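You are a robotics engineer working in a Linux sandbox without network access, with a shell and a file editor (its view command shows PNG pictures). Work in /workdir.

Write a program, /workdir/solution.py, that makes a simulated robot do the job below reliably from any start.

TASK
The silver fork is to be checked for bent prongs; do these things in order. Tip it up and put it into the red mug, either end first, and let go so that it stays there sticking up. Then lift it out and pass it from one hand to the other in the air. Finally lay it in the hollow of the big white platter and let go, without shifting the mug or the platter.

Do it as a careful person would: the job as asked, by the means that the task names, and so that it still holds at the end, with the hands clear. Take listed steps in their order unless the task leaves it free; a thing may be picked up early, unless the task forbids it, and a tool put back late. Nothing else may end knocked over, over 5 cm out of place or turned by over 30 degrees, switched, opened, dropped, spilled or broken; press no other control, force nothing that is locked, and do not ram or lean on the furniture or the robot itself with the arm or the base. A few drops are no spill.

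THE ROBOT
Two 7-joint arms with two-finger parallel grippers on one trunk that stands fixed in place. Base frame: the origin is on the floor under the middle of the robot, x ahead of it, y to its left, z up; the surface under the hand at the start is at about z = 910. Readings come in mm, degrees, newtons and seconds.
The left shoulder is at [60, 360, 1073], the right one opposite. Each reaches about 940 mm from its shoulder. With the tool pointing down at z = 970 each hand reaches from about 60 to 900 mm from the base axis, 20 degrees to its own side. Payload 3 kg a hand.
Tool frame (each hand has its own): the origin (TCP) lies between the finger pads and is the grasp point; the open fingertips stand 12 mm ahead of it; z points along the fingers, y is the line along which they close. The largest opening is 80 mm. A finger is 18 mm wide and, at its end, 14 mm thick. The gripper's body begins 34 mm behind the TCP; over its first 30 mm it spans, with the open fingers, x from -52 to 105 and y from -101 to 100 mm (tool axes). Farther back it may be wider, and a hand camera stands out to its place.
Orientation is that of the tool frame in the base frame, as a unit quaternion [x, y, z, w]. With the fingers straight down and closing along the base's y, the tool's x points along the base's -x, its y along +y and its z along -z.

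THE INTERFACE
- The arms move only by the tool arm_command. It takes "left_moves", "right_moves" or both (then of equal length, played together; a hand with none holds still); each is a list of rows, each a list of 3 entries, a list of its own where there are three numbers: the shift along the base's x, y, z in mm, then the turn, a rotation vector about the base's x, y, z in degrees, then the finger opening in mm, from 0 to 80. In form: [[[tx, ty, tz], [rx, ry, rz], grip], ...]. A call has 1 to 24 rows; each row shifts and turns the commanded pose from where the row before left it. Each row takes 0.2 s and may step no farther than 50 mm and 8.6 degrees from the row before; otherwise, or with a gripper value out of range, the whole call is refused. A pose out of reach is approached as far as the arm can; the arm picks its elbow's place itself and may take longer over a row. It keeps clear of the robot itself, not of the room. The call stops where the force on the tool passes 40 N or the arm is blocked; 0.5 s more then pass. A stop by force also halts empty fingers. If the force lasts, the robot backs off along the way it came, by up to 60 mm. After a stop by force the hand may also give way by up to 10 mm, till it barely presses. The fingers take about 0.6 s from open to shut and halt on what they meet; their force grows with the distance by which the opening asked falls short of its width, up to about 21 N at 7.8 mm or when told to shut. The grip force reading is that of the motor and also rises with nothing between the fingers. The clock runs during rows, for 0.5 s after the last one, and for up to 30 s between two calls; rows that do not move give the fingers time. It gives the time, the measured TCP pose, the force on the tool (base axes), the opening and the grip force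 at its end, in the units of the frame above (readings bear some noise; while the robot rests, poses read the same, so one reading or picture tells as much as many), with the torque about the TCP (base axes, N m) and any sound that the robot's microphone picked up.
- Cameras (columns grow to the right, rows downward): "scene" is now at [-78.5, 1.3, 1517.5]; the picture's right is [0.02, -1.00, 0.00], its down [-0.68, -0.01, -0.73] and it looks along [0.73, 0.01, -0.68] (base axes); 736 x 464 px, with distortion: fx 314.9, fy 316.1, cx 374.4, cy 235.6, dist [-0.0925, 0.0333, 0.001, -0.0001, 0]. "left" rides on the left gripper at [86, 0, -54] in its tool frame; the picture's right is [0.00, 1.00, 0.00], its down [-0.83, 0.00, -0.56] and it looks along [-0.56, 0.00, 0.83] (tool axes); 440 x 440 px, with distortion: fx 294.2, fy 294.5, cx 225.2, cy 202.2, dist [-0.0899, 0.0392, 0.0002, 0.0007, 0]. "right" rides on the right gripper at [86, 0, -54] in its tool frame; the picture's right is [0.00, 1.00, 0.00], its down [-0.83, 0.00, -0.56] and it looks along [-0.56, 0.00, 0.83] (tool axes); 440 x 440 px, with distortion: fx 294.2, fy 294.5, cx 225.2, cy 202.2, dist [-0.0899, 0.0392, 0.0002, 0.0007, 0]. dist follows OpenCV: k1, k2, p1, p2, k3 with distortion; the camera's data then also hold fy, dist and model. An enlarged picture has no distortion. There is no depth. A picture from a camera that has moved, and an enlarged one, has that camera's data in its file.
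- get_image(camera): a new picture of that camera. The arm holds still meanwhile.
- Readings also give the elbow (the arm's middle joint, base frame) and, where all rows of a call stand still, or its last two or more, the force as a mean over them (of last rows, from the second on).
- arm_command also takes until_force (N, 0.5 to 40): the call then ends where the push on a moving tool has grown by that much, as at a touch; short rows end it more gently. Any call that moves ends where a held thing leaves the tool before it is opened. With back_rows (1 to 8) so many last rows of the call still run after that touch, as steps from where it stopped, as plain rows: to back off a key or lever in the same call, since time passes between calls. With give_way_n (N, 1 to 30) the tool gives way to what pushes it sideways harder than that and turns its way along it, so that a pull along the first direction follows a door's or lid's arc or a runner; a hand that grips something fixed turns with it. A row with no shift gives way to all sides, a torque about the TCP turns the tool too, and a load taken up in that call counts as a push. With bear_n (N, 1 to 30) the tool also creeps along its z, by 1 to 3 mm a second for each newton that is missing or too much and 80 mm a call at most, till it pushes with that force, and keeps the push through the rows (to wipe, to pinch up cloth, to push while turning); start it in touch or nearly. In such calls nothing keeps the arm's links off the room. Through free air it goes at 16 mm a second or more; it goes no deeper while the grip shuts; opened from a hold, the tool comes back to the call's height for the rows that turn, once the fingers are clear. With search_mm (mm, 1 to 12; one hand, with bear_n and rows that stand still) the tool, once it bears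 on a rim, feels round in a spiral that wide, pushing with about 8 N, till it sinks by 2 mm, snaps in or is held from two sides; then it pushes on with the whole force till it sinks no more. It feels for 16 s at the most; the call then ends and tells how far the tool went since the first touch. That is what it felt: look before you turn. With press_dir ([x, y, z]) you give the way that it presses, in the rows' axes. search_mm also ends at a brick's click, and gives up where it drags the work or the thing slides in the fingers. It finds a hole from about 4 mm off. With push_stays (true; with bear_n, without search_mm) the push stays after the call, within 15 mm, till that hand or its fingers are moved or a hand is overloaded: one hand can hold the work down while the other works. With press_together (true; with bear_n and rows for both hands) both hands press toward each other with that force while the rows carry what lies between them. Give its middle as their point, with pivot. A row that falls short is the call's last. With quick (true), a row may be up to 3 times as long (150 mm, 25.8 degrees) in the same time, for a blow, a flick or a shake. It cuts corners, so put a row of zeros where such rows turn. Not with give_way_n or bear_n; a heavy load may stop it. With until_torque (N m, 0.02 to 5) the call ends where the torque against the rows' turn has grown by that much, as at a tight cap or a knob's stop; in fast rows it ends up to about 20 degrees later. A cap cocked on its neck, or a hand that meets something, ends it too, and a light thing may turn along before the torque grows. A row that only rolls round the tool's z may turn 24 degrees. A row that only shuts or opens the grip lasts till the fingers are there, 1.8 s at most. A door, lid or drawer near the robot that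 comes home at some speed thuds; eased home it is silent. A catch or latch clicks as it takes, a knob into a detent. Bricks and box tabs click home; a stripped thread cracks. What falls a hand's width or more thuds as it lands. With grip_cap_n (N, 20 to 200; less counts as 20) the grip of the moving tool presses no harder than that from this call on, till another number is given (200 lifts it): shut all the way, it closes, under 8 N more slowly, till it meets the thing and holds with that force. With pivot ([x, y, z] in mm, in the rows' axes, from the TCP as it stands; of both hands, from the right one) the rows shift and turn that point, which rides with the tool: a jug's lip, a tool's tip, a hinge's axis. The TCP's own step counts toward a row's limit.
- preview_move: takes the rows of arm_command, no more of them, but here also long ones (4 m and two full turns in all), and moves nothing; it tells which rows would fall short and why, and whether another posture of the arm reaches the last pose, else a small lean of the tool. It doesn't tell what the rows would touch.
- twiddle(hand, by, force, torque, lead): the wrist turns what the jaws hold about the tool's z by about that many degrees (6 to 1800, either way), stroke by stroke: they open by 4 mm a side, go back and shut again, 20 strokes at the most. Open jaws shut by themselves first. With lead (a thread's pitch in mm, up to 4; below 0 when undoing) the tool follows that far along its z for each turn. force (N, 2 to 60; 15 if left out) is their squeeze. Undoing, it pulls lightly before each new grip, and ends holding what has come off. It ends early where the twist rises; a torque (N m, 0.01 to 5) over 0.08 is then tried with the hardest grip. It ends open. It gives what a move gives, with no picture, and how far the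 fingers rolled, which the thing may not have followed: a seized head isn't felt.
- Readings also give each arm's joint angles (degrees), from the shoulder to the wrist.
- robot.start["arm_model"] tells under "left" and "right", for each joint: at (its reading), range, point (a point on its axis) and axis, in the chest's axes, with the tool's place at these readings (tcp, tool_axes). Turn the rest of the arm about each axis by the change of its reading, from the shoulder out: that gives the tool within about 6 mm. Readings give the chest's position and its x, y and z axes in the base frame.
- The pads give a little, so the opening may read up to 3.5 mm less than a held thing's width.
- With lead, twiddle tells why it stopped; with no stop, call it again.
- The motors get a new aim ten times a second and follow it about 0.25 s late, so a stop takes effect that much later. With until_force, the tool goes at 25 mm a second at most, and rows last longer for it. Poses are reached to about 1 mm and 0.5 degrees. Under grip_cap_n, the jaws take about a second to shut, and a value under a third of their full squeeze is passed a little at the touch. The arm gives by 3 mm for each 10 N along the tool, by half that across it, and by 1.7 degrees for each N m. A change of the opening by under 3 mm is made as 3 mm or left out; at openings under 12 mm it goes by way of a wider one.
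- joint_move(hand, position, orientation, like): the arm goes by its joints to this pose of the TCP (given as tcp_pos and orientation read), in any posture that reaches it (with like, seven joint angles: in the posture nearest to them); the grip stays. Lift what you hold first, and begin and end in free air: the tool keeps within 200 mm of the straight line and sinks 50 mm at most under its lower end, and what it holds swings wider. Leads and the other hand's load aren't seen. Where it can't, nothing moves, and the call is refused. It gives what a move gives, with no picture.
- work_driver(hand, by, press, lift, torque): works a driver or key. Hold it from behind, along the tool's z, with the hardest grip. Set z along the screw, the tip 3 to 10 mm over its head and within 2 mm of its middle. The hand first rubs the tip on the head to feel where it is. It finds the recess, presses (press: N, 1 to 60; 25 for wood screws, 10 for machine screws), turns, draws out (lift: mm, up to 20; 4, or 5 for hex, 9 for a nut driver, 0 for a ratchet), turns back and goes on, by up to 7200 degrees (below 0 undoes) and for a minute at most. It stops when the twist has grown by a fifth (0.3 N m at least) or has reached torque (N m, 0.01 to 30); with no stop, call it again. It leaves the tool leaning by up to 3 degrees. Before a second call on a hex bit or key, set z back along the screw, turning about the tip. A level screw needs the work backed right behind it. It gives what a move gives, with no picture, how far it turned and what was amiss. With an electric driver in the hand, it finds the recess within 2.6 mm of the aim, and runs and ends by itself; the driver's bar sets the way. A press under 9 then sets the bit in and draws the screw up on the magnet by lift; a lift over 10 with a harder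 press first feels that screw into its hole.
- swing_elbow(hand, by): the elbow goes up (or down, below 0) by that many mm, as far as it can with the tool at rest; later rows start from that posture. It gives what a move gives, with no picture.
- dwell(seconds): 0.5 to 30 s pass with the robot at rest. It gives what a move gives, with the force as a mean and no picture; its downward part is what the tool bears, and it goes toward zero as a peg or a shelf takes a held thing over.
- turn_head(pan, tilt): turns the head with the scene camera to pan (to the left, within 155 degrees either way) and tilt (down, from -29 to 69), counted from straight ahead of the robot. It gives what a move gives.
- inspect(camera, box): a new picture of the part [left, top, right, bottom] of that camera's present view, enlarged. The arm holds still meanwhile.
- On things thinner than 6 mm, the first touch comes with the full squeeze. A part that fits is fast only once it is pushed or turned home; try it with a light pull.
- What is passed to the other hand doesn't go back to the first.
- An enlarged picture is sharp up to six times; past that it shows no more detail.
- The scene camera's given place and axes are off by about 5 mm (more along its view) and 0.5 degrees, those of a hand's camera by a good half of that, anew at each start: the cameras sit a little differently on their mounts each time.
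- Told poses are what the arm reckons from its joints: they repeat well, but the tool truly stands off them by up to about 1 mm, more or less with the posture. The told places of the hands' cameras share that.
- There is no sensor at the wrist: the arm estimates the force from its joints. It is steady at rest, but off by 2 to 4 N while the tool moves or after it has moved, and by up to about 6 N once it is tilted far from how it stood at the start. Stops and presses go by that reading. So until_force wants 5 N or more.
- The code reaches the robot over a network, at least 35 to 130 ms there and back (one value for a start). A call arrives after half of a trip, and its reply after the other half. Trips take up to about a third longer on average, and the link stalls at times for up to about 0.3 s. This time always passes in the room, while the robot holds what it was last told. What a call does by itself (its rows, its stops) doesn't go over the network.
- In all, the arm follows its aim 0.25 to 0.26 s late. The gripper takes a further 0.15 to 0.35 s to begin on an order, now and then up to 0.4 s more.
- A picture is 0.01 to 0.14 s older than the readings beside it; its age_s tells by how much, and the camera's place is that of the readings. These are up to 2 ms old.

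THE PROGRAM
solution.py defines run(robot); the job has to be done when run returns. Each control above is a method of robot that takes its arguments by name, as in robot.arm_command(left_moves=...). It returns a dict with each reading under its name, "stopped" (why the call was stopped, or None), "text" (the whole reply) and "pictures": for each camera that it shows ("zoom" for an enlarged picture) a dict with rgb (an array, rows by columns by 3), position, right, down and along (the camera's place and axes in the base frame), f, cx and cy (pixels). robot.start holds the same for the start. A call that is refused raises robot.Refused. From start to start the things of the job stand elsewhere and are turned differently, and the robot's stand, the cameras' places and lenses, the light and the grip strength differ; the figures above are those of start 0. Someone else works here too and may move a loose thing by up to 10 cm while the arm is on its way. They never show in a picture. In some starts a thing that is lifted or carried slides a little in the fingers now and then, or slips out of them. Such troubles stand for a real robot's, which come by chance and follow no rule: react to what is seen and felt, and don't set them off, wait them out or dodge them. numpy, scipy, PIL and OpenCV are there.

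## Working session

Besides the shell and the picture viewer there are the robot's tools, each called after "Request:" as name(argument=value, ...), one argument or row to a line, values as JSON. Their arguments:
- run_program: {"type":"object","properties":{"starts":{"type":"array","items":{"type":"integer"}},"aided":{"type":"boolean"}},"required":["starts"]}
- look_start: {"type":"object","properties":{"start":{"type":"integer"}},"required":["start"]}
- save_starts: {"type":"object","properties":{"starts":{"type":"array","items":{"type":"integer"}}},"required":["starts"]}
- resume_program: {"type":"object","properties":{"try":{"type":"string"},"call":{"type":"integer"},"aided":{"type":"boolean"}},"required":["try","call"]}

Start 0 reads:
time: 0.0
left_tcp_pos: [485.1, 200.9, 1189.0]
left_orientation: [0.0, 1.0, 0.0, 0.0]
left_ft_force: [0.0, 0.0, 0.0]
left_ft_torque: [0.0, 0.0, 0.0]
left_width: 80.0
left_finger_force: 0.1
left_joint angles: [9.7, -19.7, 9.3, 121.8, 3.2, 77.6, 17.8]
left_elbow: [29.0, 351.9, 1398.0]
right_tcp_pos: [574.9, -258.2, 1163.5]
right_orientation: [0.0, 1.0, 0.0, 0.0]
right_ft_force: [0.0, 0.0, 0.0]
right_ft_torque: [0.0, 0.0, 0.0]
right_width: 80.0
right_finger_force: 0.1
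right_joint angles: [5.5, -6.7, 5.5, 112.6, 0.6, 74.1, 10.7]
right_elbow: [103.8, -348.1, 1395.9]
chest position: [-0.1, 0.1, 1072.9]
chest axes: [[1.0, 0.0, 0.0], [0.0, 1.0, 0.0], [0.0, 0.0, 1.0]]
head pan, tilt: [0.9, 43.0]
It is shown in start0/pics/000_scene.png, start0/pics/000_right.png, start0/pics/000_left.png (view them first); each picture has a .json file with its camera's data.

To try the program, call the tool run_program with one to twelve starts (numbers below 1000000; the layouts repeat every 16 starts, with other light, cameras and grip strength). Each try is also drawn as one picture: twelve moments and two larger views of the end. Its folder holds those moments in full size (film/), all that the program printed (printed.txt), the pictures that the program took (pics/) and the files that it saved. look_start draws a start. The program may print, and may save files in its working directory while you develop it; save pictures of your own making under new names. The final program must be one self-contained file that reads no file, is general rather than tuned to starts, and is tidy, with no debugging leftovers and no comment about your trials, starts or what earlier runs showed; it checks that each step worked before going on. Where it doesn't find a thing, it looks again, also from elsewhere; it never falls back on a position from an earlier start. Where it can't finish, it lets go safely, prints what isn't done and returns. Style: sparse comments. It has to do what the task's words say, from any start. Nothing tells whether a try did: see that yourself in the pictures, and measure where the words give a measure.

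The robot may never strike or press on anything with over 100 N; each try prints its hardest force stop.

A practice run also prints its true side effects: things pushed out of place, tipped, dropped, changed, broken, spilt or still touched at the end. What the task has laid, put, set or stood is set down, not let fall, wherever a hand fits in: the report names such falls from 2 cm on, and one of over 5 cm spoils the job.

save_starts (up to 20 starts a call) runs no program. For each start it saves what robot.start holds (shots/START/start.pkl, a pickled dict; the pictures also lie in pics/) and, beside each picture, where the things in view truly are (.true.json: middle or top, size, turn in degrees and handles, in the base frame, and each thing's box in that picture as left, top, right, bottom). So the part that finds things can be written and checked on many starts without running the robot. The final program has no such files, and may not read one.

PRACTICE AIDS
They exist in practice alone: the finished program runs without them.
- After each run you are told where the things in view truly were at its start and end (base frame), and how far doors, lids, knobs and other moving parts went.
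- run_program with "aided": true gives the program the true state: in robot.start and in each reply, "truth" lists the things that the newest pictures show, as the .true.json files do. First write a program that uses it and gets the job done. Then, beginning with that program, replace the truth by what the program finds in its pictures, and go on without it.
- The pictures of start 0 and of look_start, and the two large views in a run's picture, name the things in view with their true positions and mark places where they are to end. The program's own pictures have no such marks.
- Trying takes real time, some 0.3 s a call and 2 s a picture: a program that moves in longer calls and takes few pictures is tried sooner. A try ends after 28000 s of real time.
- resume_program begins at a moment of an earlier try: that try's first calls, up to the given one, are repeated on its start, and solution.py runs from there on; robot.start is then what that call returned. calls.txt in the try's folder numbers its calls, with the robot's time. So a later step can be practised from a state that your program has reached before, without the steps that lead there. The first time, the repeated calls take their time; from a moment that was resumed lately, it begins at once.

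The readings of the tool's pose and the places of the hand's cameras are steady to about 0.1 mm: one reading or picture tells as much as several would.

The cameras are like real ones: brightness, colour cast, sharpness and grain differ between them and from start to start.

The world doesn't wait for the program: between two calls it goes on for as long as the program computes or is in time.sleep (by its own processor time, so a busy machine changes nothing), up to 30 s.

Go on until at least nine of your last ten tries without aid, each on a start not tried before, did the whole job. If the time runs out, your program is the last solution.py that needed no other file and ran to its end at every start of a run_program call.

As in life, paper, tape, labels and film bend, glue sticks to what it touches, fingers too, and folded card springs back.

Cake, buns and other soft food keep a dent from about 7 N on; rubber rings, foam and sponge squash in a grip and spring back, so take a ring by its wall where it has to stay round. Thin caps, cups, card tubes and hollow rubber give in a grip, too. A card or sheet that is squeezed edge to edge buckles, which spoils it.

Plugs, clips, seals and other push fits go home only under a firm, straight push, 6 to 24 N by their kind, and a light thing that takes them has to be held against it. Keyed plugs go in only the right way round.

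```bash
cd /workdir; ls -laR . | head -50; cat start0/pics/*.json; nproc; free -g; python3 -c "import cv2, scipy, numpy; print(cv2.__version__, scipy.__version__, numpy.__version__)"; pip list 2>/dev/null
```

```text
.:
total 16
drwxr-xr-x  4 agent agent 4096 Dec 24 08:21 .
drwxr-xr-x 22 root  root  4096 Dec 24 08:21 ..
drwxr-xr-x  2 agent agent 4096 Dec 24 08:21 pics
drwxr-xr-x  3 agent agent 4096 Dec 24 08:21 start0

./pics:
total 8
drwxr-xr-x 2 agent agent 4096 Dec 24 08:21 .
drwxr-xr-x 4 agent agent 4096 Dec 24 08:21 ..

./start0:
total 12
drwxr-xr-x 3 agent agent 4096 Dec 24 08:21 .
drwxr-xr-x 4 agent agent 4096 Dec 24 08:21 ..
drwxr-xr-x 2 agent agent 4096 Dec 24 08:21 pics

./start0/pics:
total 1004
drwxr-xr-x 2 agent agent   4096 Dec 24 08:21 .
drwxr-xr-x 3 agent agent   4096 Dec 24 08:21 ..
-rw-r--r-- 1 agent agent    272 Jan  1  1970 000_left.json
-rw-r--r-- 1 agent agent 240849 Jan  1  1970 000_left.png
-rw-r--r-- 1 agent agent    273 Jan  1  1970 000_right.json
-rw-r--r-- 1 agent agent 263050 Jan  1  1970 000_right.png
-rw-r--r-- 1 agent agent    272 Jan  1  1970 000_scene.json
-rw-r--r-- 1 agent agent 498469 Jan  1  1970 000_scene.png
{"position": [398.7, 200.4, 1243.6], "right": [-0.0006, 1.0, -0.0001], "down": [0.8273, 0.0005, 0.5618], "along": [0.5618, 0.0003, -0.8273], "f": 294.2, "cx": 225.2, "cy": 202.2, "fy": 294.5, "dist": [-0.0899, 0.0392, 0.0002, 0.0007, 0], "model": "radial", "age_s": 0.032}{"position": [488.4, -257.9, 1217.5], "right": [-0.0008, 1.0, -0.001], "down": [0.8276, 0.0012, 0.5614], "along": [0.5614, -0.0004, -0.8276], "f": 294.2, "cx": 225.2, "cy": 202.2, "fy": 294.5, "dist": [-0.0899, 0.0392, 0.0002, 0.0007, 0], "model": "radial", "age_s": 0.047}{"position": [-78.5, 1.3, 1517.5], "right": [0.0154, -0.9999, 0.0], "down": [-0.6813, -0.0105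, -0.7319], "along": [0.7319, 0.0113, -0.6814], "f": 314.9, "cx": 374.4, "cy": 235.6, "fy": 316.1, "dist": [-0.0925, 0.0333, 0.001, -0.0001, 0], "model": "radial", "age_s": 0.042}2
               total        used        free      shared  buff/cache   available
Mem:               3           0           3           0           0           3
Swap:              0           0           0
4.12.0 1.16.1 2.3.5
```

View /workdir/start0/pics/000_scene.png

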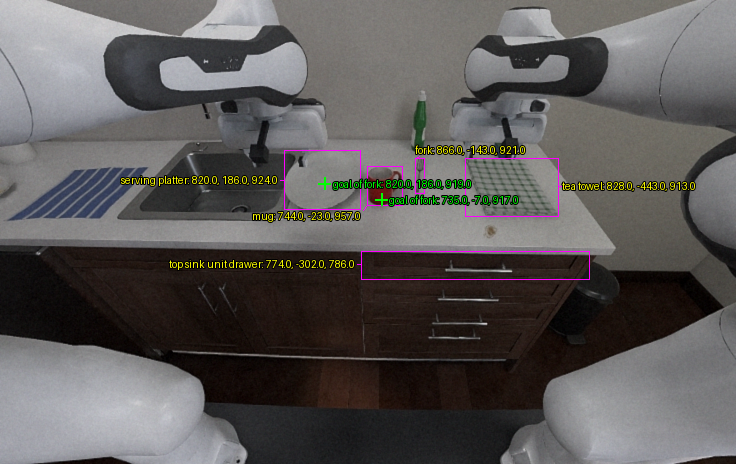

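View /workdir/start0/pics/000_right.png

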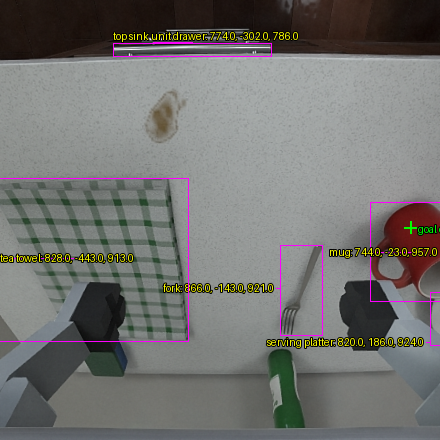

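View /workdir/start0/pics/000_left.png

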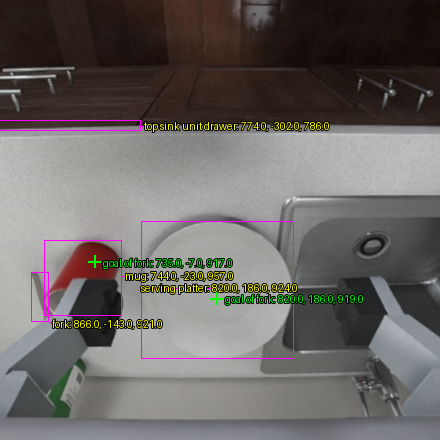

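Request:
save_starts(
  starts=[0,1,2,3,4,5,6,7,8,9,10,11,12,13,14,15],
)

```text
shots/0: start.pkl, pics/000_scene.true.json, pics/000_right.true.json, pics/000_left.true.json
shots/1: start.pkl, pics/000_scene.true.json, pics/000_right.true.json, pics/000_left.true.json
shots/2: start.pkl, pics/000_scene.true.json, pics/000_right.true.json, pics/000_left.true.json
shots/3: start.pkl, pics/000_scene.true.json, pics/000_right.true.json, pics/000_left.true.json
shots/4: start.pkl, pics/000_scene.true.json, pics/000_right.true.json, pics/000_left.true.json
shots/5: start.pkl, pics/000_scene.true.json, pics/000_right.true.json, pics/000_left.true.json
shots/6: start.pkl, pics/000_scene.true.json, pics/000_right.true.json, pics/000_left.true.json
shots/7: start.pkl, pics/000_scene.true.json, pics/000_right.true.json, pics/000_left.true.json
shots/8: start.pkl, pics/000_scene.true.json, pics/000_right.true.json, pics/000_left.true.json
shots/9: start.pkl, pics/000_scene.true.json, pics/000_right.true.json, pics/000_left.true.json
shots/10: start.pkl, pics/000_scene.true.json, pics/000_right.true.json, pics/000_left.true.json
shots/11: start.pkl, pics/000_scene.true.json, pics/000_right.true.json, pics/000_left.true.json
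shots/12: start.pkl, pics/000_scene.true.json, pics/000_right.true.json, pics/000_left.true.json
shots/13: start.pkl, pics/000_scene.true.json, pics/000_right.true.json, pics/000_left.true.json
shots/14: start.pkl, pics/000_scene.true.json, pics/000_right.true.json, pics/000_left.true.json
shots/15: start.pkl, pics/000_scene.true.json, pics/000_right.true.json, pics/000_left.true.json
```

```bash
cd /workdir; ls shots/0 shots/0/pics; cat shots/0/pics/000_scene.true.json; echo; python3 -c "
import pickle, numpy as np
s=pickle.load(open('shots/0/start.pkl','rb'))
for k,v in s.items():
    if k=='pictures':
        for c,p in v.items():
            print(c,{a:(b.shape if hasattr(b,'shape') and b.size>9 else b) for a,b in p.items()})
    else: print(k,repr(v))
"
```

```text
shots/0:
pics
start.pkl

shots/0/pics:
000_left.json
000_left.png
000_left.true.json
000_right.json
000_right.png
000_right.true.json
000_scene.json
000_scene.png
000_scene.true.json
{"time_s": 0.0, "things": [{"name": "fork", "centre": [866.0, -143.0, 921.0], "size": [195.0, 25.0, 22.0], "yaw": -8.0, "tilt": 0, "foot_top_z": [910.0, 932.0], "handles": [[839.0, -139.0, 917.0]], "box": [415, 158, 424, 193]}, {"name": "mug", "top": [735.0, -7.0, 917.0], "size": [51.0, 51.0], "yaw": -61.0}, {"name": "serving platter", "centre": [820.0, 186.0, 924.0], "size": [360.0, 246.0, 28.0], "yaw": 0.0, "tilt": 0, "foot_top_z": [910.0, 938.0], "box": [284, 150, 360, 209]}, {"name": "mug", "centre": [744.0, -23.0, 957.0], "size": [116.0, 78.0, 95.0], "yaw": -61.0, "tilt": 0, "foot_top_z": [910.0, 1005.0], "handles": [[770.0, -70.0, 965.0]], "box": [367, 166, 402, 205]}, {"name": "tea towel", "centre": [828.0, -443.0, 913.0], "corners": [[992.0, -333.0, 912.0], [661.0, -329.0, 911.0], [666.0, -560.0, 911.0], [994.0, -561.0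, 911.0]], "top_z": 926.0, "own_corners": [[661.0, -329.0, 911.0], [663.0, -334.0, 913.0], [670.0, -333.0, 914.0], [674.0, -333.0, 916.0]], "lies_open": 0.27, "box": [465, 158, 558, 216]}, {"name": "top sink unit drawer", "centre": [774.0, -302.0, 786.0], "handles": [[530.0, -302.0, 805.0]], "moves": "slides", "axis": [-1.0, 0.0, 0.0], "now": 0.0, "shut_open": [0.0, 475.0], "box": [361, 251, 589, 279]}]}
stopped None
text 'time: 0.0\nleft_tcp_pos: [485.1, 200.9, 1189.0]\nleft_orientation: [0.0, 1.0, 0.0, 0.0]\nleft_ft_force: [0.0, 0.0, 0.0]\nleft_ft_torque: [0.0, 0.0, 0.0]\nleft_width: 80.0\nleft_finger_force: 0.1\nleft_joint angles: [9.7, -19.7, 9.3, 121.8, 3.2, 77.6, 17.8]\nleft_elbow: [29.0, 351.9, 1398.0]\nright_tcp_pos: [574.9, -258.2, 1163.5]\nright_orientation: [0.0, 1.0, 0.0, 0.0]\nright_ft_force: [0.0, 0.0, 0.0]\nright_ft_torque: [0.0, 0.0, 0.0]\nright_width: 80.0\nright_finger_force: 0.1\nright_joint angles: [5.5, -6.7, 5.5, 112.6, 0.6, 74.1, 10.7]\nright_elbow: [103.8, -348.1, 1395.9]\nchest position: [-0.1, 0.1, 1072.9]\nchest axes: [[1.0, 0.0, 0.0], [0.0, 1.0, 0.0], [0.0, 0.0, 1.0]]\nhead pan, tilt: [0.9, 43.0]'
time 0.0
left_tcp_pos [485.1, 200.9, 1189.0]
left_orientation [0.0, 1.0, 0.0, 0.0]
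left_ft_force [0.0, 0.0, 0.0]
left_ft_torque [0.0, 0.0, 0.0]
left_width 80.0
left_finger_force 0.1
left_joint angles [9.7, -19.7, 9.3, 121.8, 3.2, 77.6, 17.8]
left_elbow [29.0, 351.9, 1398.0]
right_tcp_pos [574.9, -258.2, 1163.5]
right_orientation [0.0, 1.0, 0.0, 0.0]
right_ft_force [0.0, 0.0, 0.0]
right_ft_torque [0.0, 0.0, 0.0]
right_width 80.0
right_finger_force 0.1
right_joint angles [5.5, -6.7, 5.5, 112.6, 0.6, 74.1, 10.7]
right_elbow [103.8, -348.1, 1395.9]
chest position [-0.1, 0.1, 1072.9]
chest axes [[1.0, 0.0, 0.0], [0.0, 1.0, 0.0], [0.0, 0.0, 1.0]]
head pan, tilt [0.9, 43.0]
scene {'position': array([-7.8500e+01,  1.3000e+00,  1.5175e+03]), 'right': array([ 0.0154, -0.9999,  0.    ]), 'down': array([-0.6813, -0.0105, -0.7319]), 'along': array([ 0.7319,  0.0113, -0.6814]), 'f': 314.9, 'cx': 374.4, 'cy': 235.6, 'fy': 316.1, 'dist': array([-0.0925,  0.0333,  0.001 , -0.0001,  0.    ]), 'model': 'radial', 'age_s': 0.042, 'rgb': (464, 736, 3)}
right {'position': array([ 488.4, -257.9, 1217.5]), 'right': array([-8.e-04,  1.e+00, -1.e-03]), 'down': array([0.8276, 0.0012, 0.5614]), 'along': array([ 5.614e-01, -4.000e-04, -8.276e-01]), 'f': 294.2, 'cx': 225.2, 'cy': 202.2, 'fy': 294.5, 'dist': array([-0.0899,  0.0392,  0.0002,  0.0007,  0.    ]), 'model': 'radial', 'age_s': 0.047, 'rgb': (440, 440, 3)}
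left {'position': array([ 398.7,  200.4, 1243.6]), 'right': array([-6.e-04,  1.e+00, -1.e-04]), 'down': array([8.273e-01, 5.000e-04, 5.618e-01]), 'along': array([ 5.618e-01,  3.000e-04, -8.273e-01]), 'f': 294.2, 'cx': 225.2, 'cy': 202.2, 'fy': 294.5, 'dist': array([-0.0899,  0.0392,  0.0002,  0.0007,  0.    ]), 'model': 'radial', 'age_s': 0.032, 'rgb': (440, 440, 3)}
arm_model {'left': {'at': [9.68, -19.65, 9.32, 121.83, 3.18, 77.6, 17.79], 'range': [[-164.0, 164.0], [-99.0, 99.0], [-164.0, 164.0], [6.0, 174.0], [-164.0, 164.0], [-33.0, 179.0], [-209.0, 119.0]], 'point': [[60.0, 360.0, 0.0], [60.0, 360.0, 0.0], [-44.8, 377.9, 297.6], [28.6, 351.8, 325.0], [401.1, 227.5, 323.0], [401.1, 227.5, 323.0], [484.9, 200.7, 216.0]], 'axis': [[0.0, 0.0, -1.0], [0.1681, 0.9858, 0.0], [0.3315, -0.0565, -0.9417], [0.3162, 0.9471, 0.0545], [-0.9301, 0.2982, 0.2147], [0.3054, 0.9522, 0.0002], [-0.0001, -0.0002, 1.0]], 'slides': [False, False, False, False, False, False, False], 'tcp': [485.0, 200.7, 116.0], 'tool_axes': [[-1.0, -0.0002, -0.0001], [-0.0002, 1.0, 0.0002], [0.0001, 0.0002, -1.0]]}, 'right': {'at': [5.47, -6.71, 5.45, 112.6, 0.63, 74.11, 10.69], 'range': [[-164.0, 164.0], [-99.0, 99.0], [-164.0, 164.0], [6.0, 174.0], [-164.0, 164.0], [-33.0, 179.0], [-209.0, 119.0]], 'point': [[60.0, -360.0, 0.0], [60.0, -360.0, 0.0], [23.3, -363.5, 313.8], [103.7, -347.9, 323.4], [488.6, -274.2, 297.4], [488.6, -274.2, 297.4], [575.0, -257.9, 190.4]], 'axis': [[0.0, 0.0, 1.0], [-0.0953, 0.9955, 0.0], [-0.1162, -0.0111, 0.9932], [-0.1888, 0.982, -0.0111], [0.9449, 0.1786, -0.2743], [-0.1858, 0.9826, -0.0005], [-0.0005, -0.0006, -1.0]], 'slides': [False, False, False, False, False, False, False], 'tcp': [575.0, -258.0, 90.4], 'tool_axes': [[-1.0, -0.0003, 0.0005], [-0.0003, 1.0, -0.0006], [-0.0005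, -0.0006, -1.0]]}}
```

```bash
cd /workdir; mkdir -p tmp; python3 -c "
import pickle, numpy as np, json
from PIL import Image
for i in range(16):
    s=pickle.load(open(f'shots/{i}/start.pkl','rb'))
    print('==',i,s['left_tcp_pos'],s['right_tcp_pos'],s['head pan, tilt'] if 'head pan, tilt' in s else None, s['chest position'], s['pictures']['scene']['position'])
    seen={}
    for c in ['scene','left','right']:
        t=json.load(open(f'shots/{i}/pics/000_{c}.true.json'))
        for o in (t if isinstance(t,list) else t['things']):
            seen.setdefault(o['name'],o)
    for n,o in seen.items():
        print('  ',{k:v for k,v in o.items() if k!='box'})
for j in range(4):
    ims=[pickle.load(open(f'shots/{i}/start.pkl','rb'))['pictures']['scene']['rgb'] for i in range(4*j,4*j+4)]
    Image.fromarray(np.vstack([np.hstack(ims[:2]),np.hstack(ims[2:])])).save(f'tmp/scenes{j}.png')
"
```

```text
== 0 [485.1, 200.9, 1189.0] [574.9, -258.2, 1163.5] [0.9, 43.0] [-0.1, 0.1, 1072.9] [-7.8500e+01  1.3000e+00  1.5175e+03]
   {'name': 'fork', 'centre': [866.0, -143.0, 921.0], 'size': [195.0, 25.0, 22.0], 'yaw': -8.0, 'tilt': 0, 'foot_top_z': [910.0, 932.0], 'handles': [[839.0, -139.0, 917.0]]}
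   {'name': 'mug', 'top': [735.0, -7.0, 917.0], 'size': [51.0, 51.0], 'yaw': -61.0}
   {'name': 'serving platter', 'centre': [820.0, 186.0, 924.0], 'size': [360.0, 246.0, 28.0], 'yaw': 0.0, 'tilt': 0, 'foot_top_z': [910.0, 938.0]}
   {'name': 'tea towel', 'centre': [828.0, -443.0, 913.0], 'corners': [[992.0, -333.0, 912.0], [661.0, -329.0, 911.0], [666.0, -560.0, 911.0], [994.0, -561.0, 911.0]], 'top_z': 926.0, 'own_corners': [[661.0, -329.0, 911.0], [663.0, -334.0, 913.0], [670.0, -333.0, 914.0], [674.0, -333.0, 916.0]], 'lies_open': 0.27}
   {'name': 'top sink unit drawer', 'centre': [774.0, -302.0, 786.0], 'handles': [[530.0, -302.0, 805.0]], 'moves': 'slides', 'axis': [-1.0, 0.0, 0.0], 'now': 0.0, 'shut_open': [0.0, 475.0]}
== 1 [555.1, 267.6, 1220.7] [618.3, -244.6, 1195.6] [-10.4, 33.8] [-0.1, -0.0, 1073.0] [ -73.9  -16.6 1531.8]
   {'name': 'fork', 'centre': [622.0, -107.0, 921.0], 'size': [195.0, 25.0, 22.0], 'yaw': 104.0, 'tilt': 0, 'foot_top_z': [910.0, 932.0], 'handles': [[629.0, -134.0, 917.0]]}
   {'name': 'mug', 'top': [824.0, -162.0, 917.0], 'size': [51.0, 51.0], 'yaw': 112.0}
   {'name': 'serving platter', 'centre': [964.0, 137.0, 924.0], 'size': [360.0, 246.0, 28.0], 'yaw': -170.0, 'tilt': 0, 'foot_top_z': [910.0, 938.0]}
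   {'name': 'tea towel', 'centre': [878.0, -393.0, 913.0], 'corners': [[1042.0, -283.0, 912.0], [711.0, -279.0, 911.0], [716.0, -510.0, 911.0], [1044.0, -511.0, 911.0]], 'top_z': 926.0, 'own_corners': [[711.0, -279.0, 911.0], [713.0, -284.0, 913.0], [720.0, -283.0, 914.0], [724.0, -283.0, 916.0]], 'lies_open': 0.27}
== 2 [617.2, 311.6, 1154.7] [473.3, -237.1, 1216.8] [-4.3, 44.1] [-0.1, 0.0, 1073.0] [ -79.6   -6.3 1515.9]
   {'name': 'fork', 'centre': [552.0, 21.0, 921.0], 'size': [195.0, 25.0, 22.0], 'yaw': 84.0, 'tilt': 0, 'foot_top_z': [910.0, 932.0], 'handles': [[549.0, -6.0, 917.0]]}
   {'name': 'mug', 'top': [756.0, -249.0, 917.0], 'size': [51.0, 51.0], 'yaw': 53.0}
   {'name': 'serving platter', 'centre': [820.0, 177.0, 924.0], 'size': [360.0, 246.0, 28.0], 'yaw': 0.0, 'tilt': 0, 'foot_top_z': [910.0, 938.0]}
== 3 [466.2, 134.7, 1227.9] [588.5, -234.5, 1186.3] [1.7, 27.4] [-0.1, 0.1, 1072.9] [ -69.5    2.9 1542.1]
   {'name': 'fork', 'centre': [712.0, -149.0, 921.0], 'size': [195.0, 25.0, 22.0], 'yaw': -93.0, 'tilt': 0, 'foot_top_z': [910.0, 932.0], 'handles': [[713.0, -122.0, 917.0]]}
   {'name': 'mug', 'top': [952.0, -97.0, 917.0], 'size': [51.0, 51.0], 'yaw': 104.0}
   {'name': 'serving platter', 'centre': [742.0, 151.0, 924.0], 'size': [360.0, 246.0, 28.0], 'yaw': 176.0, 'tilt': 0, 'foot_top_z': [910.0, 938.0]}
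   {'name': 'tea towel', 'centre': [878.0, -393.0, 913.0], 'corners': [[1042.0, -283.0, 912.0], [711.0, -279.0, 911.0], [716.0, -510.0, 911.0], [1044.0, -511.0, 911.0]], 'top_z': 926.0, 'own_corners': [[711.0, -279.0, 911.0], [713.0, -284.0, 913.0], [720.0, -283.0, 914.0], [724.0, -283.0, 916.0]], 'lies_open': 0.27}
== 4 [573.9, 201.1, 1168.5] [478.4, -284.2, 1189.8] [12.5, 33.6] [0.1, -0.1, 1073.1] [ -74.3   19.8 1532.1]
   {'name': 'fork', 'centre': [629.0, -174.0, 921.0], 'size': [195.0, 25.0, 22.0], 'yaw': 123.0, 'tilt': 0, 'foot_top_z': [910.0, 932.0], 'handles': [[644.0, -197.0, 917.0]]}
   {'name': 'mug', 'top': [888.0, -175.0, 917.0], 'size': [51.0, 51.0], 'yaw': -48.0}
   {'name': 'serving platter', 'centre': [948.0, 225.0, 924.0], 'size': [360.0, 246.0, 28.0], 'yaw': -1.0, 'tilt': 0, 'foot_top_z': [910.0, 938.0]}
== 5 [553.9, 125.9, 1207.4] [470.6, -281.7, 1224.4] [-9.4, 37.3] [-0.1, -0.0, 1072.9] [ -75.6  -14.5 1526.2]
   {'name': 'fork', 'centre': [629.0, -304.0, 921.0], 'size': [195.0, 25.0, 22.0], 'yaw': 152.0, 'tilt': 0, 'foot_top_z': [910.0, 932.0], 'handles': [[653.0, -317.0, 917.0]]}
   {'name': 'mug', 'top': [896.0, -231.0, 917.0], 'size': [51.0, 51.0], 'yaw': -40.0}
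   {'name': 'serving platter', 'centre': [710.0, 72.0, 924.0], 'size': [360.0, 246.0, 28.0], 'yaw': 148.0, 'tilt': 0, 'foot_top_z': [910.0, 938.0]}
== 6 [538.6, 172.1, 1202.5] [498.8, -309.6, 1196.3] [-17.8, 45.3] [-0.3, 0.1, 1072.9] [ -84.5  -25.6 1514. ]
   {'name': 'fork', 'centre': [503.0, -214.0, 921.0], 'size': [195.0, 25.0, 22.0], 'yaw': 84.0, 'tilt': 0, 'foot_top_z': [910.0, 932.0], 'handles': [[500.0, -241.0, 917.0]]}
   {'name': 'mug', 'top': [783.0, -213.0, 917.0], 'size': [51.0, 51.0], 'yaw': -86.0}
   {'name': 'serving platter', 'centre': [757.0, 45.0, 924.0], 'size': [360.0, 246.0, 28.0], 'yaw': -100.0, 'tilt': 0, 'foot_top_z': [910.0, 938.0]}
   {'name': 'tea towel', 'centre': [778.0, -493.0, 913.0], 'corners': [[942.0, -383.0, 912.0], [611.0, -379.0, 911.0], [616.0, -610.0, 911.0], [944.0, -611.0, 911.0]], 'top_z': 926.0, 'own_corners': [[611.0, -379.0, 911.0], [613.0, -384.0, 913.0], [620.0, -383.0, 914.0], [624.0, -383.0, 916.0]], 'lies_open': 0.27}
== 7 [534.8, 233.7, 1182.0] [498.8, -214.6, 1190.5] [-6.4, 45.1] [0.1, -0.2, 1073.0] [ -80.8   -9.3 1514.3]
   {'name': 'fork', 'centre': [633.0, -89.0, 921.0], 'size': [195.0, 25.0, 22.0], 'yaw': -165.0, 'tilt': 0, 'foot_top_z': [910.0, 932.0], 'handles': [[659.0, -82.0, 917.0]]}
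   {'name': 'mug', 'top': [814.0, -161.0, 917.0], 'size': [51.0, 51.0], 'yaw': -113.0}
   {'name': 'serving platter', 'centre': [710.0, 181.0, 924.0], 'size': [360.0, 246.0, 28.0], 'yaw': 3.0, 'tilt': 0, 'foot_top_z': [910.0, 938.0]}
== 8 [557.4, 169.1, 1155.0] [627.2, -234.9, 1223.5] [14.3, 26.9] [-0.0, 0.1, 1072.9] [ -72.2   23.3 1543. ]
   {'name': 'fork', 'centre': [813.0, -12.0, 921.0], 'size': [195.0, 25.0, 22.0], 'yaw': -4.0, 'tilt': 0, 'foot_top_z': [910.0, 932.0], 'handles': [[786.0, -10.0, 917.0]]}
   {'name': 'mug', 'top': [832.0, -159.0, 917.0], 'size': [51.0, 51.0], 'yaw': 88.0}
   {'name': 'serving platter', 'centre': [807.0, 157.0, 924.0], 'size': [360.0, 246.0, 28.0], 'yaw': 0.0, 'tilt': 0, 'foot_top_z': [910.0, 938.0]}
   {'name': 'tea towel', 'centre': [828.0, -393.0, 913.0], 'corners': [[992.0, -283.0, 912.0], [661.0, -279.0, 911.0], [666.0, -510.0, 911.0], [994.0, -511.0, 911.0]], 'top_z': 926.0, 'own_corners': [[661.0, -279.0, 911.0], [663.0, -284.0, 913.0], [670.0, -283.0, 914.0], [674.0, -283.0, 916.0]], 'lies_open': 0.27}
== 9 [633.3, 207.4, 1257.1] [488.1, -286.1, 1206.1] [-14.9, 46.4] [0.0, -0.0, 1073.1] [ -84.3  -21.3 1512.5]
   {'name': 'fork', 'centre': [545.0, -169.0, 921.0], 'size': [195.0, 25.0, 22.0], 'yaw': -87.0, 'tilt': 0, 'foot_top_z': [910.0, 932.0], 'handles': [[544.0, -142.0, 917.0]]}
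   {'name': 'mug', 'top': [719.0, -68.0, 917.0], 'size': [51.0, 51.0], 'yaw': -145.0}
   {'name': 'serving platter', 'centre': [689.0, 173.0, 924.0], 'size': [360.0, 246.0, 28.0], 'yaw': 176.0, 'tilt': 0, 'foot_top_z': [910.0, 938.0]}
   {'name': 'tea towel', 'centre': [778.0, -443.0, 913.0], 'corners': [[942.0, -333.0, 912.0], [611.0, -329.0, 911.0], [616.0, -560.0, 911.0], [944.0, -561.0, 911.0]], 'top_z': 926.0, 'own_corners': [[611.0, -329.0, 911.0], [613.0, -334.0, 913.0], [620.0, -333.0, 914.0], [624.0, -333.0, 916.0]], 'lies_open': 0.27}
== 10 [560.2, 244.6, 1172.1] [482.8, -201.9, 1217.4] [15.2, 32.8] [0.2, 0.0, 1073.1] [ -75.    24.2 1533.3]
   {'name': 'fork', 'centre': [580.0, -84.0, 921.0], 'size': [195.0, 25.0, 22.0], 'yaw': -83.0, 'tilt': 0, 'foot_top_z': [910.0, 932.0], 'handles': [[577.0, -57.0, 917.0]]}
   {'name': 'mug', 'top': [687.0, -178.0, 917.0], 'size': [51.0, 51.0], 'yaw': 20.0}
   {'name': 'serving platter', 'centre': [830.0, 123.0, 924.0], 'size': [360.0, 246.0, 28.0], 'yaw': -77.0, 'tilt': 0, 'foot_top_z': [910.0, 938.0]}
== 11 [514.8, 165.4, 1154.6] [524.7, -300.5, 1198.1] [16.3, 36.2] [0.1, -0.2, 1072.9] [ -77.4   25.3 1528. ]
   {'name': 'fork', 'centre': [641.0, -171.0, 921.0], 'size': [195.0, 25.0, 22.0], 'yaw': 81.0, 'tilt': 0, 'foot_top_z': [910.0, 932.0], 'handles': [[636.0, -198.0, 917.0]]}
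   {'name': 'mug', 'top': [738.0, -146.0, 917.0], 'size': [51.0, 51.0], 'yaw': 34.0}
   {'name': 'serving platter', 'centre': [809.0, 135.0, 924.0], 'size': [360.0, 246.0, 28.0], 'yaw': 96.0, 'tilt': 0, 'foot_top_z': [910.0, 938.0]}
   {'name': 'tea towel', 'centre': [828.0, -443.0, 913.0], 'corners': [[992.0, -333.0, 912.0], [661.0, -329.0, 911.0], [666.0, -560.0, 911.0], [994.0, -561.0, 911.0]], 'top_z': 926.0, 'own_corners': [[661.0, -329.0, 911.0], [663.0, -334.0, 913.0], [670.0, -333.0, 914.0], [674.0, -333.0, 916.0]], 'lies_open': 0.27}
== 12 [505.1, 106.7, 1199.3] [455.0, -331.4, 1199.9] [-13.0, 29.9] [0.0, -0.0, 1072.9] [ -72.8  -20.9 1538.1]
   {'name': 'fork', 'centre': [638.0, -255.0, 921.0], 'size': [195.0, 25.0, 22.0], 'yaw': -9.0, 'tilt': 0, 'foot_top_z': [910.0, 932.0], 'handles': [[611.0, -251.0, 917.0]]}
   {'name': 'mug', 'top': [838.0, -245.0, 917.0], 'size': [51.0, 51.0], 'yaw': -39.0}
   {'name': 'serving platter', 'centre': [959.0, 93.0, 924.0], 'size': [360.0, 246.0, 28.0], 'yaw': 19.0, 'tilt': 0, 'foot_top_z': [910.0, 938.0]}
== 13 [589.0, 185.9, 1166.2] [442.5, -288.9, 1175.8] [5.4, 44.5] [0.0, -0.1, 1073.0] [ -80.1    7.9 1515.4]
   {'name': 'fork', 'centre': [620.0, -185.0, 921.0], 'size': [195.0, 25.0, 22.0], 'yaw': 103.0, 'tilt': 0, 'foot_top_z': [910.0, 932.0], 'handles': [[626.0, -212.0, 917.0]]}
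   {'name': 'mug', 'top': [753.0, -166.0, 917.0], 'size': [51.0, 51.0], 'yaw': 23.0}
   {'name': 'serving platter', 'centre': [782.0, 90.0, 924.0], 'size': [360.0, 246.0, 28.0], 'yaw': 0.0, 'tilt': 0, 'foot_top_z': [910.0, 938.0]}
== 14 [583.0, 247.9, 1173.4] [575.1, -325.8, 1166.3] [-7.1, 40.7] [-0.1, -0.0, 1073.3] [ -77.4  -10.7 1521. ]
   {'name': 'fork', 'centre': [683.0, -96.0, 921.0], 'size': [195.0, 25.0, 22.0], 'yaw': -93.0, 'tilt': 0, 'foot_top_z': [910.0, 932.0], 'handles': [[684.0, -69.0, 917.0]]}
   {'name': 'mug', 'top': [896.0, -177.0, 917.0], 'size': [51.0, 51.0], 'yaw': 151.0}
   {'name': 'serving platter', 'centre': [848.0, 144.0, 924.0], 'size': [360.0, 246.0, 28.0], 'yaw': -90.0, 'tilt': 0, 'foot_top_z': [910.0, 938.0]}
   {'name': 'tea towel', 'centre': [828.0, -393.0, 913.0], 'corners': [[992.0, -283.0, 912.0], [661.0, -279.0, 911.0], [666.0, -510.0, 911.0], [994.0, -511.0, 911.0]], 'top_z': 926.0, 'own_corners': [[661.0, -279.0, 911.0], [663.0, -284.0, 913.0], [670.0, -283.0, 914.0], [674.0, -283.0, 916.0]], 'lies_open': 0.27}
   {'name': 'top sink unit drawer', 'centre': [774.0, -252.0, 786.0], 'handles': [[530.0, -252.0, 805.0]], 'moves': 'slides', 'axis': [-1.0, 0.0, 0.0], 'now': 0.0, 'shut_open': [0.0, 475.0]}
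== 15 [592.1, 229.4, 1184.9] [609.5, -290.7, 1256.8] [3.7, 28.3] [0.0, -0.1, 1073.0] [ -70.     6.  1540.6]
   {'name': 'fork', 'centre': [581.0, -293.0, 921.0], 'size': [195.0, 25.0, 22.0], 'yaw': 130.0, 'tilt': 0, 'foot_top_z': [910.0, 932.0], 'handles': [[599.0, -314.0, 917.0]]}
   {'name': 'mug', 'top': [784.0, -166.0, 917.0], 'size': [51.0, 51.0], 'yaw': -40.0}
   {'name': 'serving platter', 'centre': [877.0, 167.0, 924.0], 'size': [360.0, 246.0, 28.0], 'yaw': 93.0, 'tilt': 0, 'foot_top_z': [910.0, 938.0]}
   {'name': 'tea towel', 'centre': [828.0, -393.0, 913.0], 'corners': [[992.0, -283.0, 912.0], [661.0, -279.0, 911.0], [666.0, -510.0, 911.0], [994.0, -511.0, 911.0]], 'top_z': 926.0, 'own_corners': [[661.0, -279.0, 911.0], [663.0, -284.0, 913.0], [670.0, -283.0, 914.0], [674.0, -283.0, 916.0]], 'lies_open': 0.27}
```

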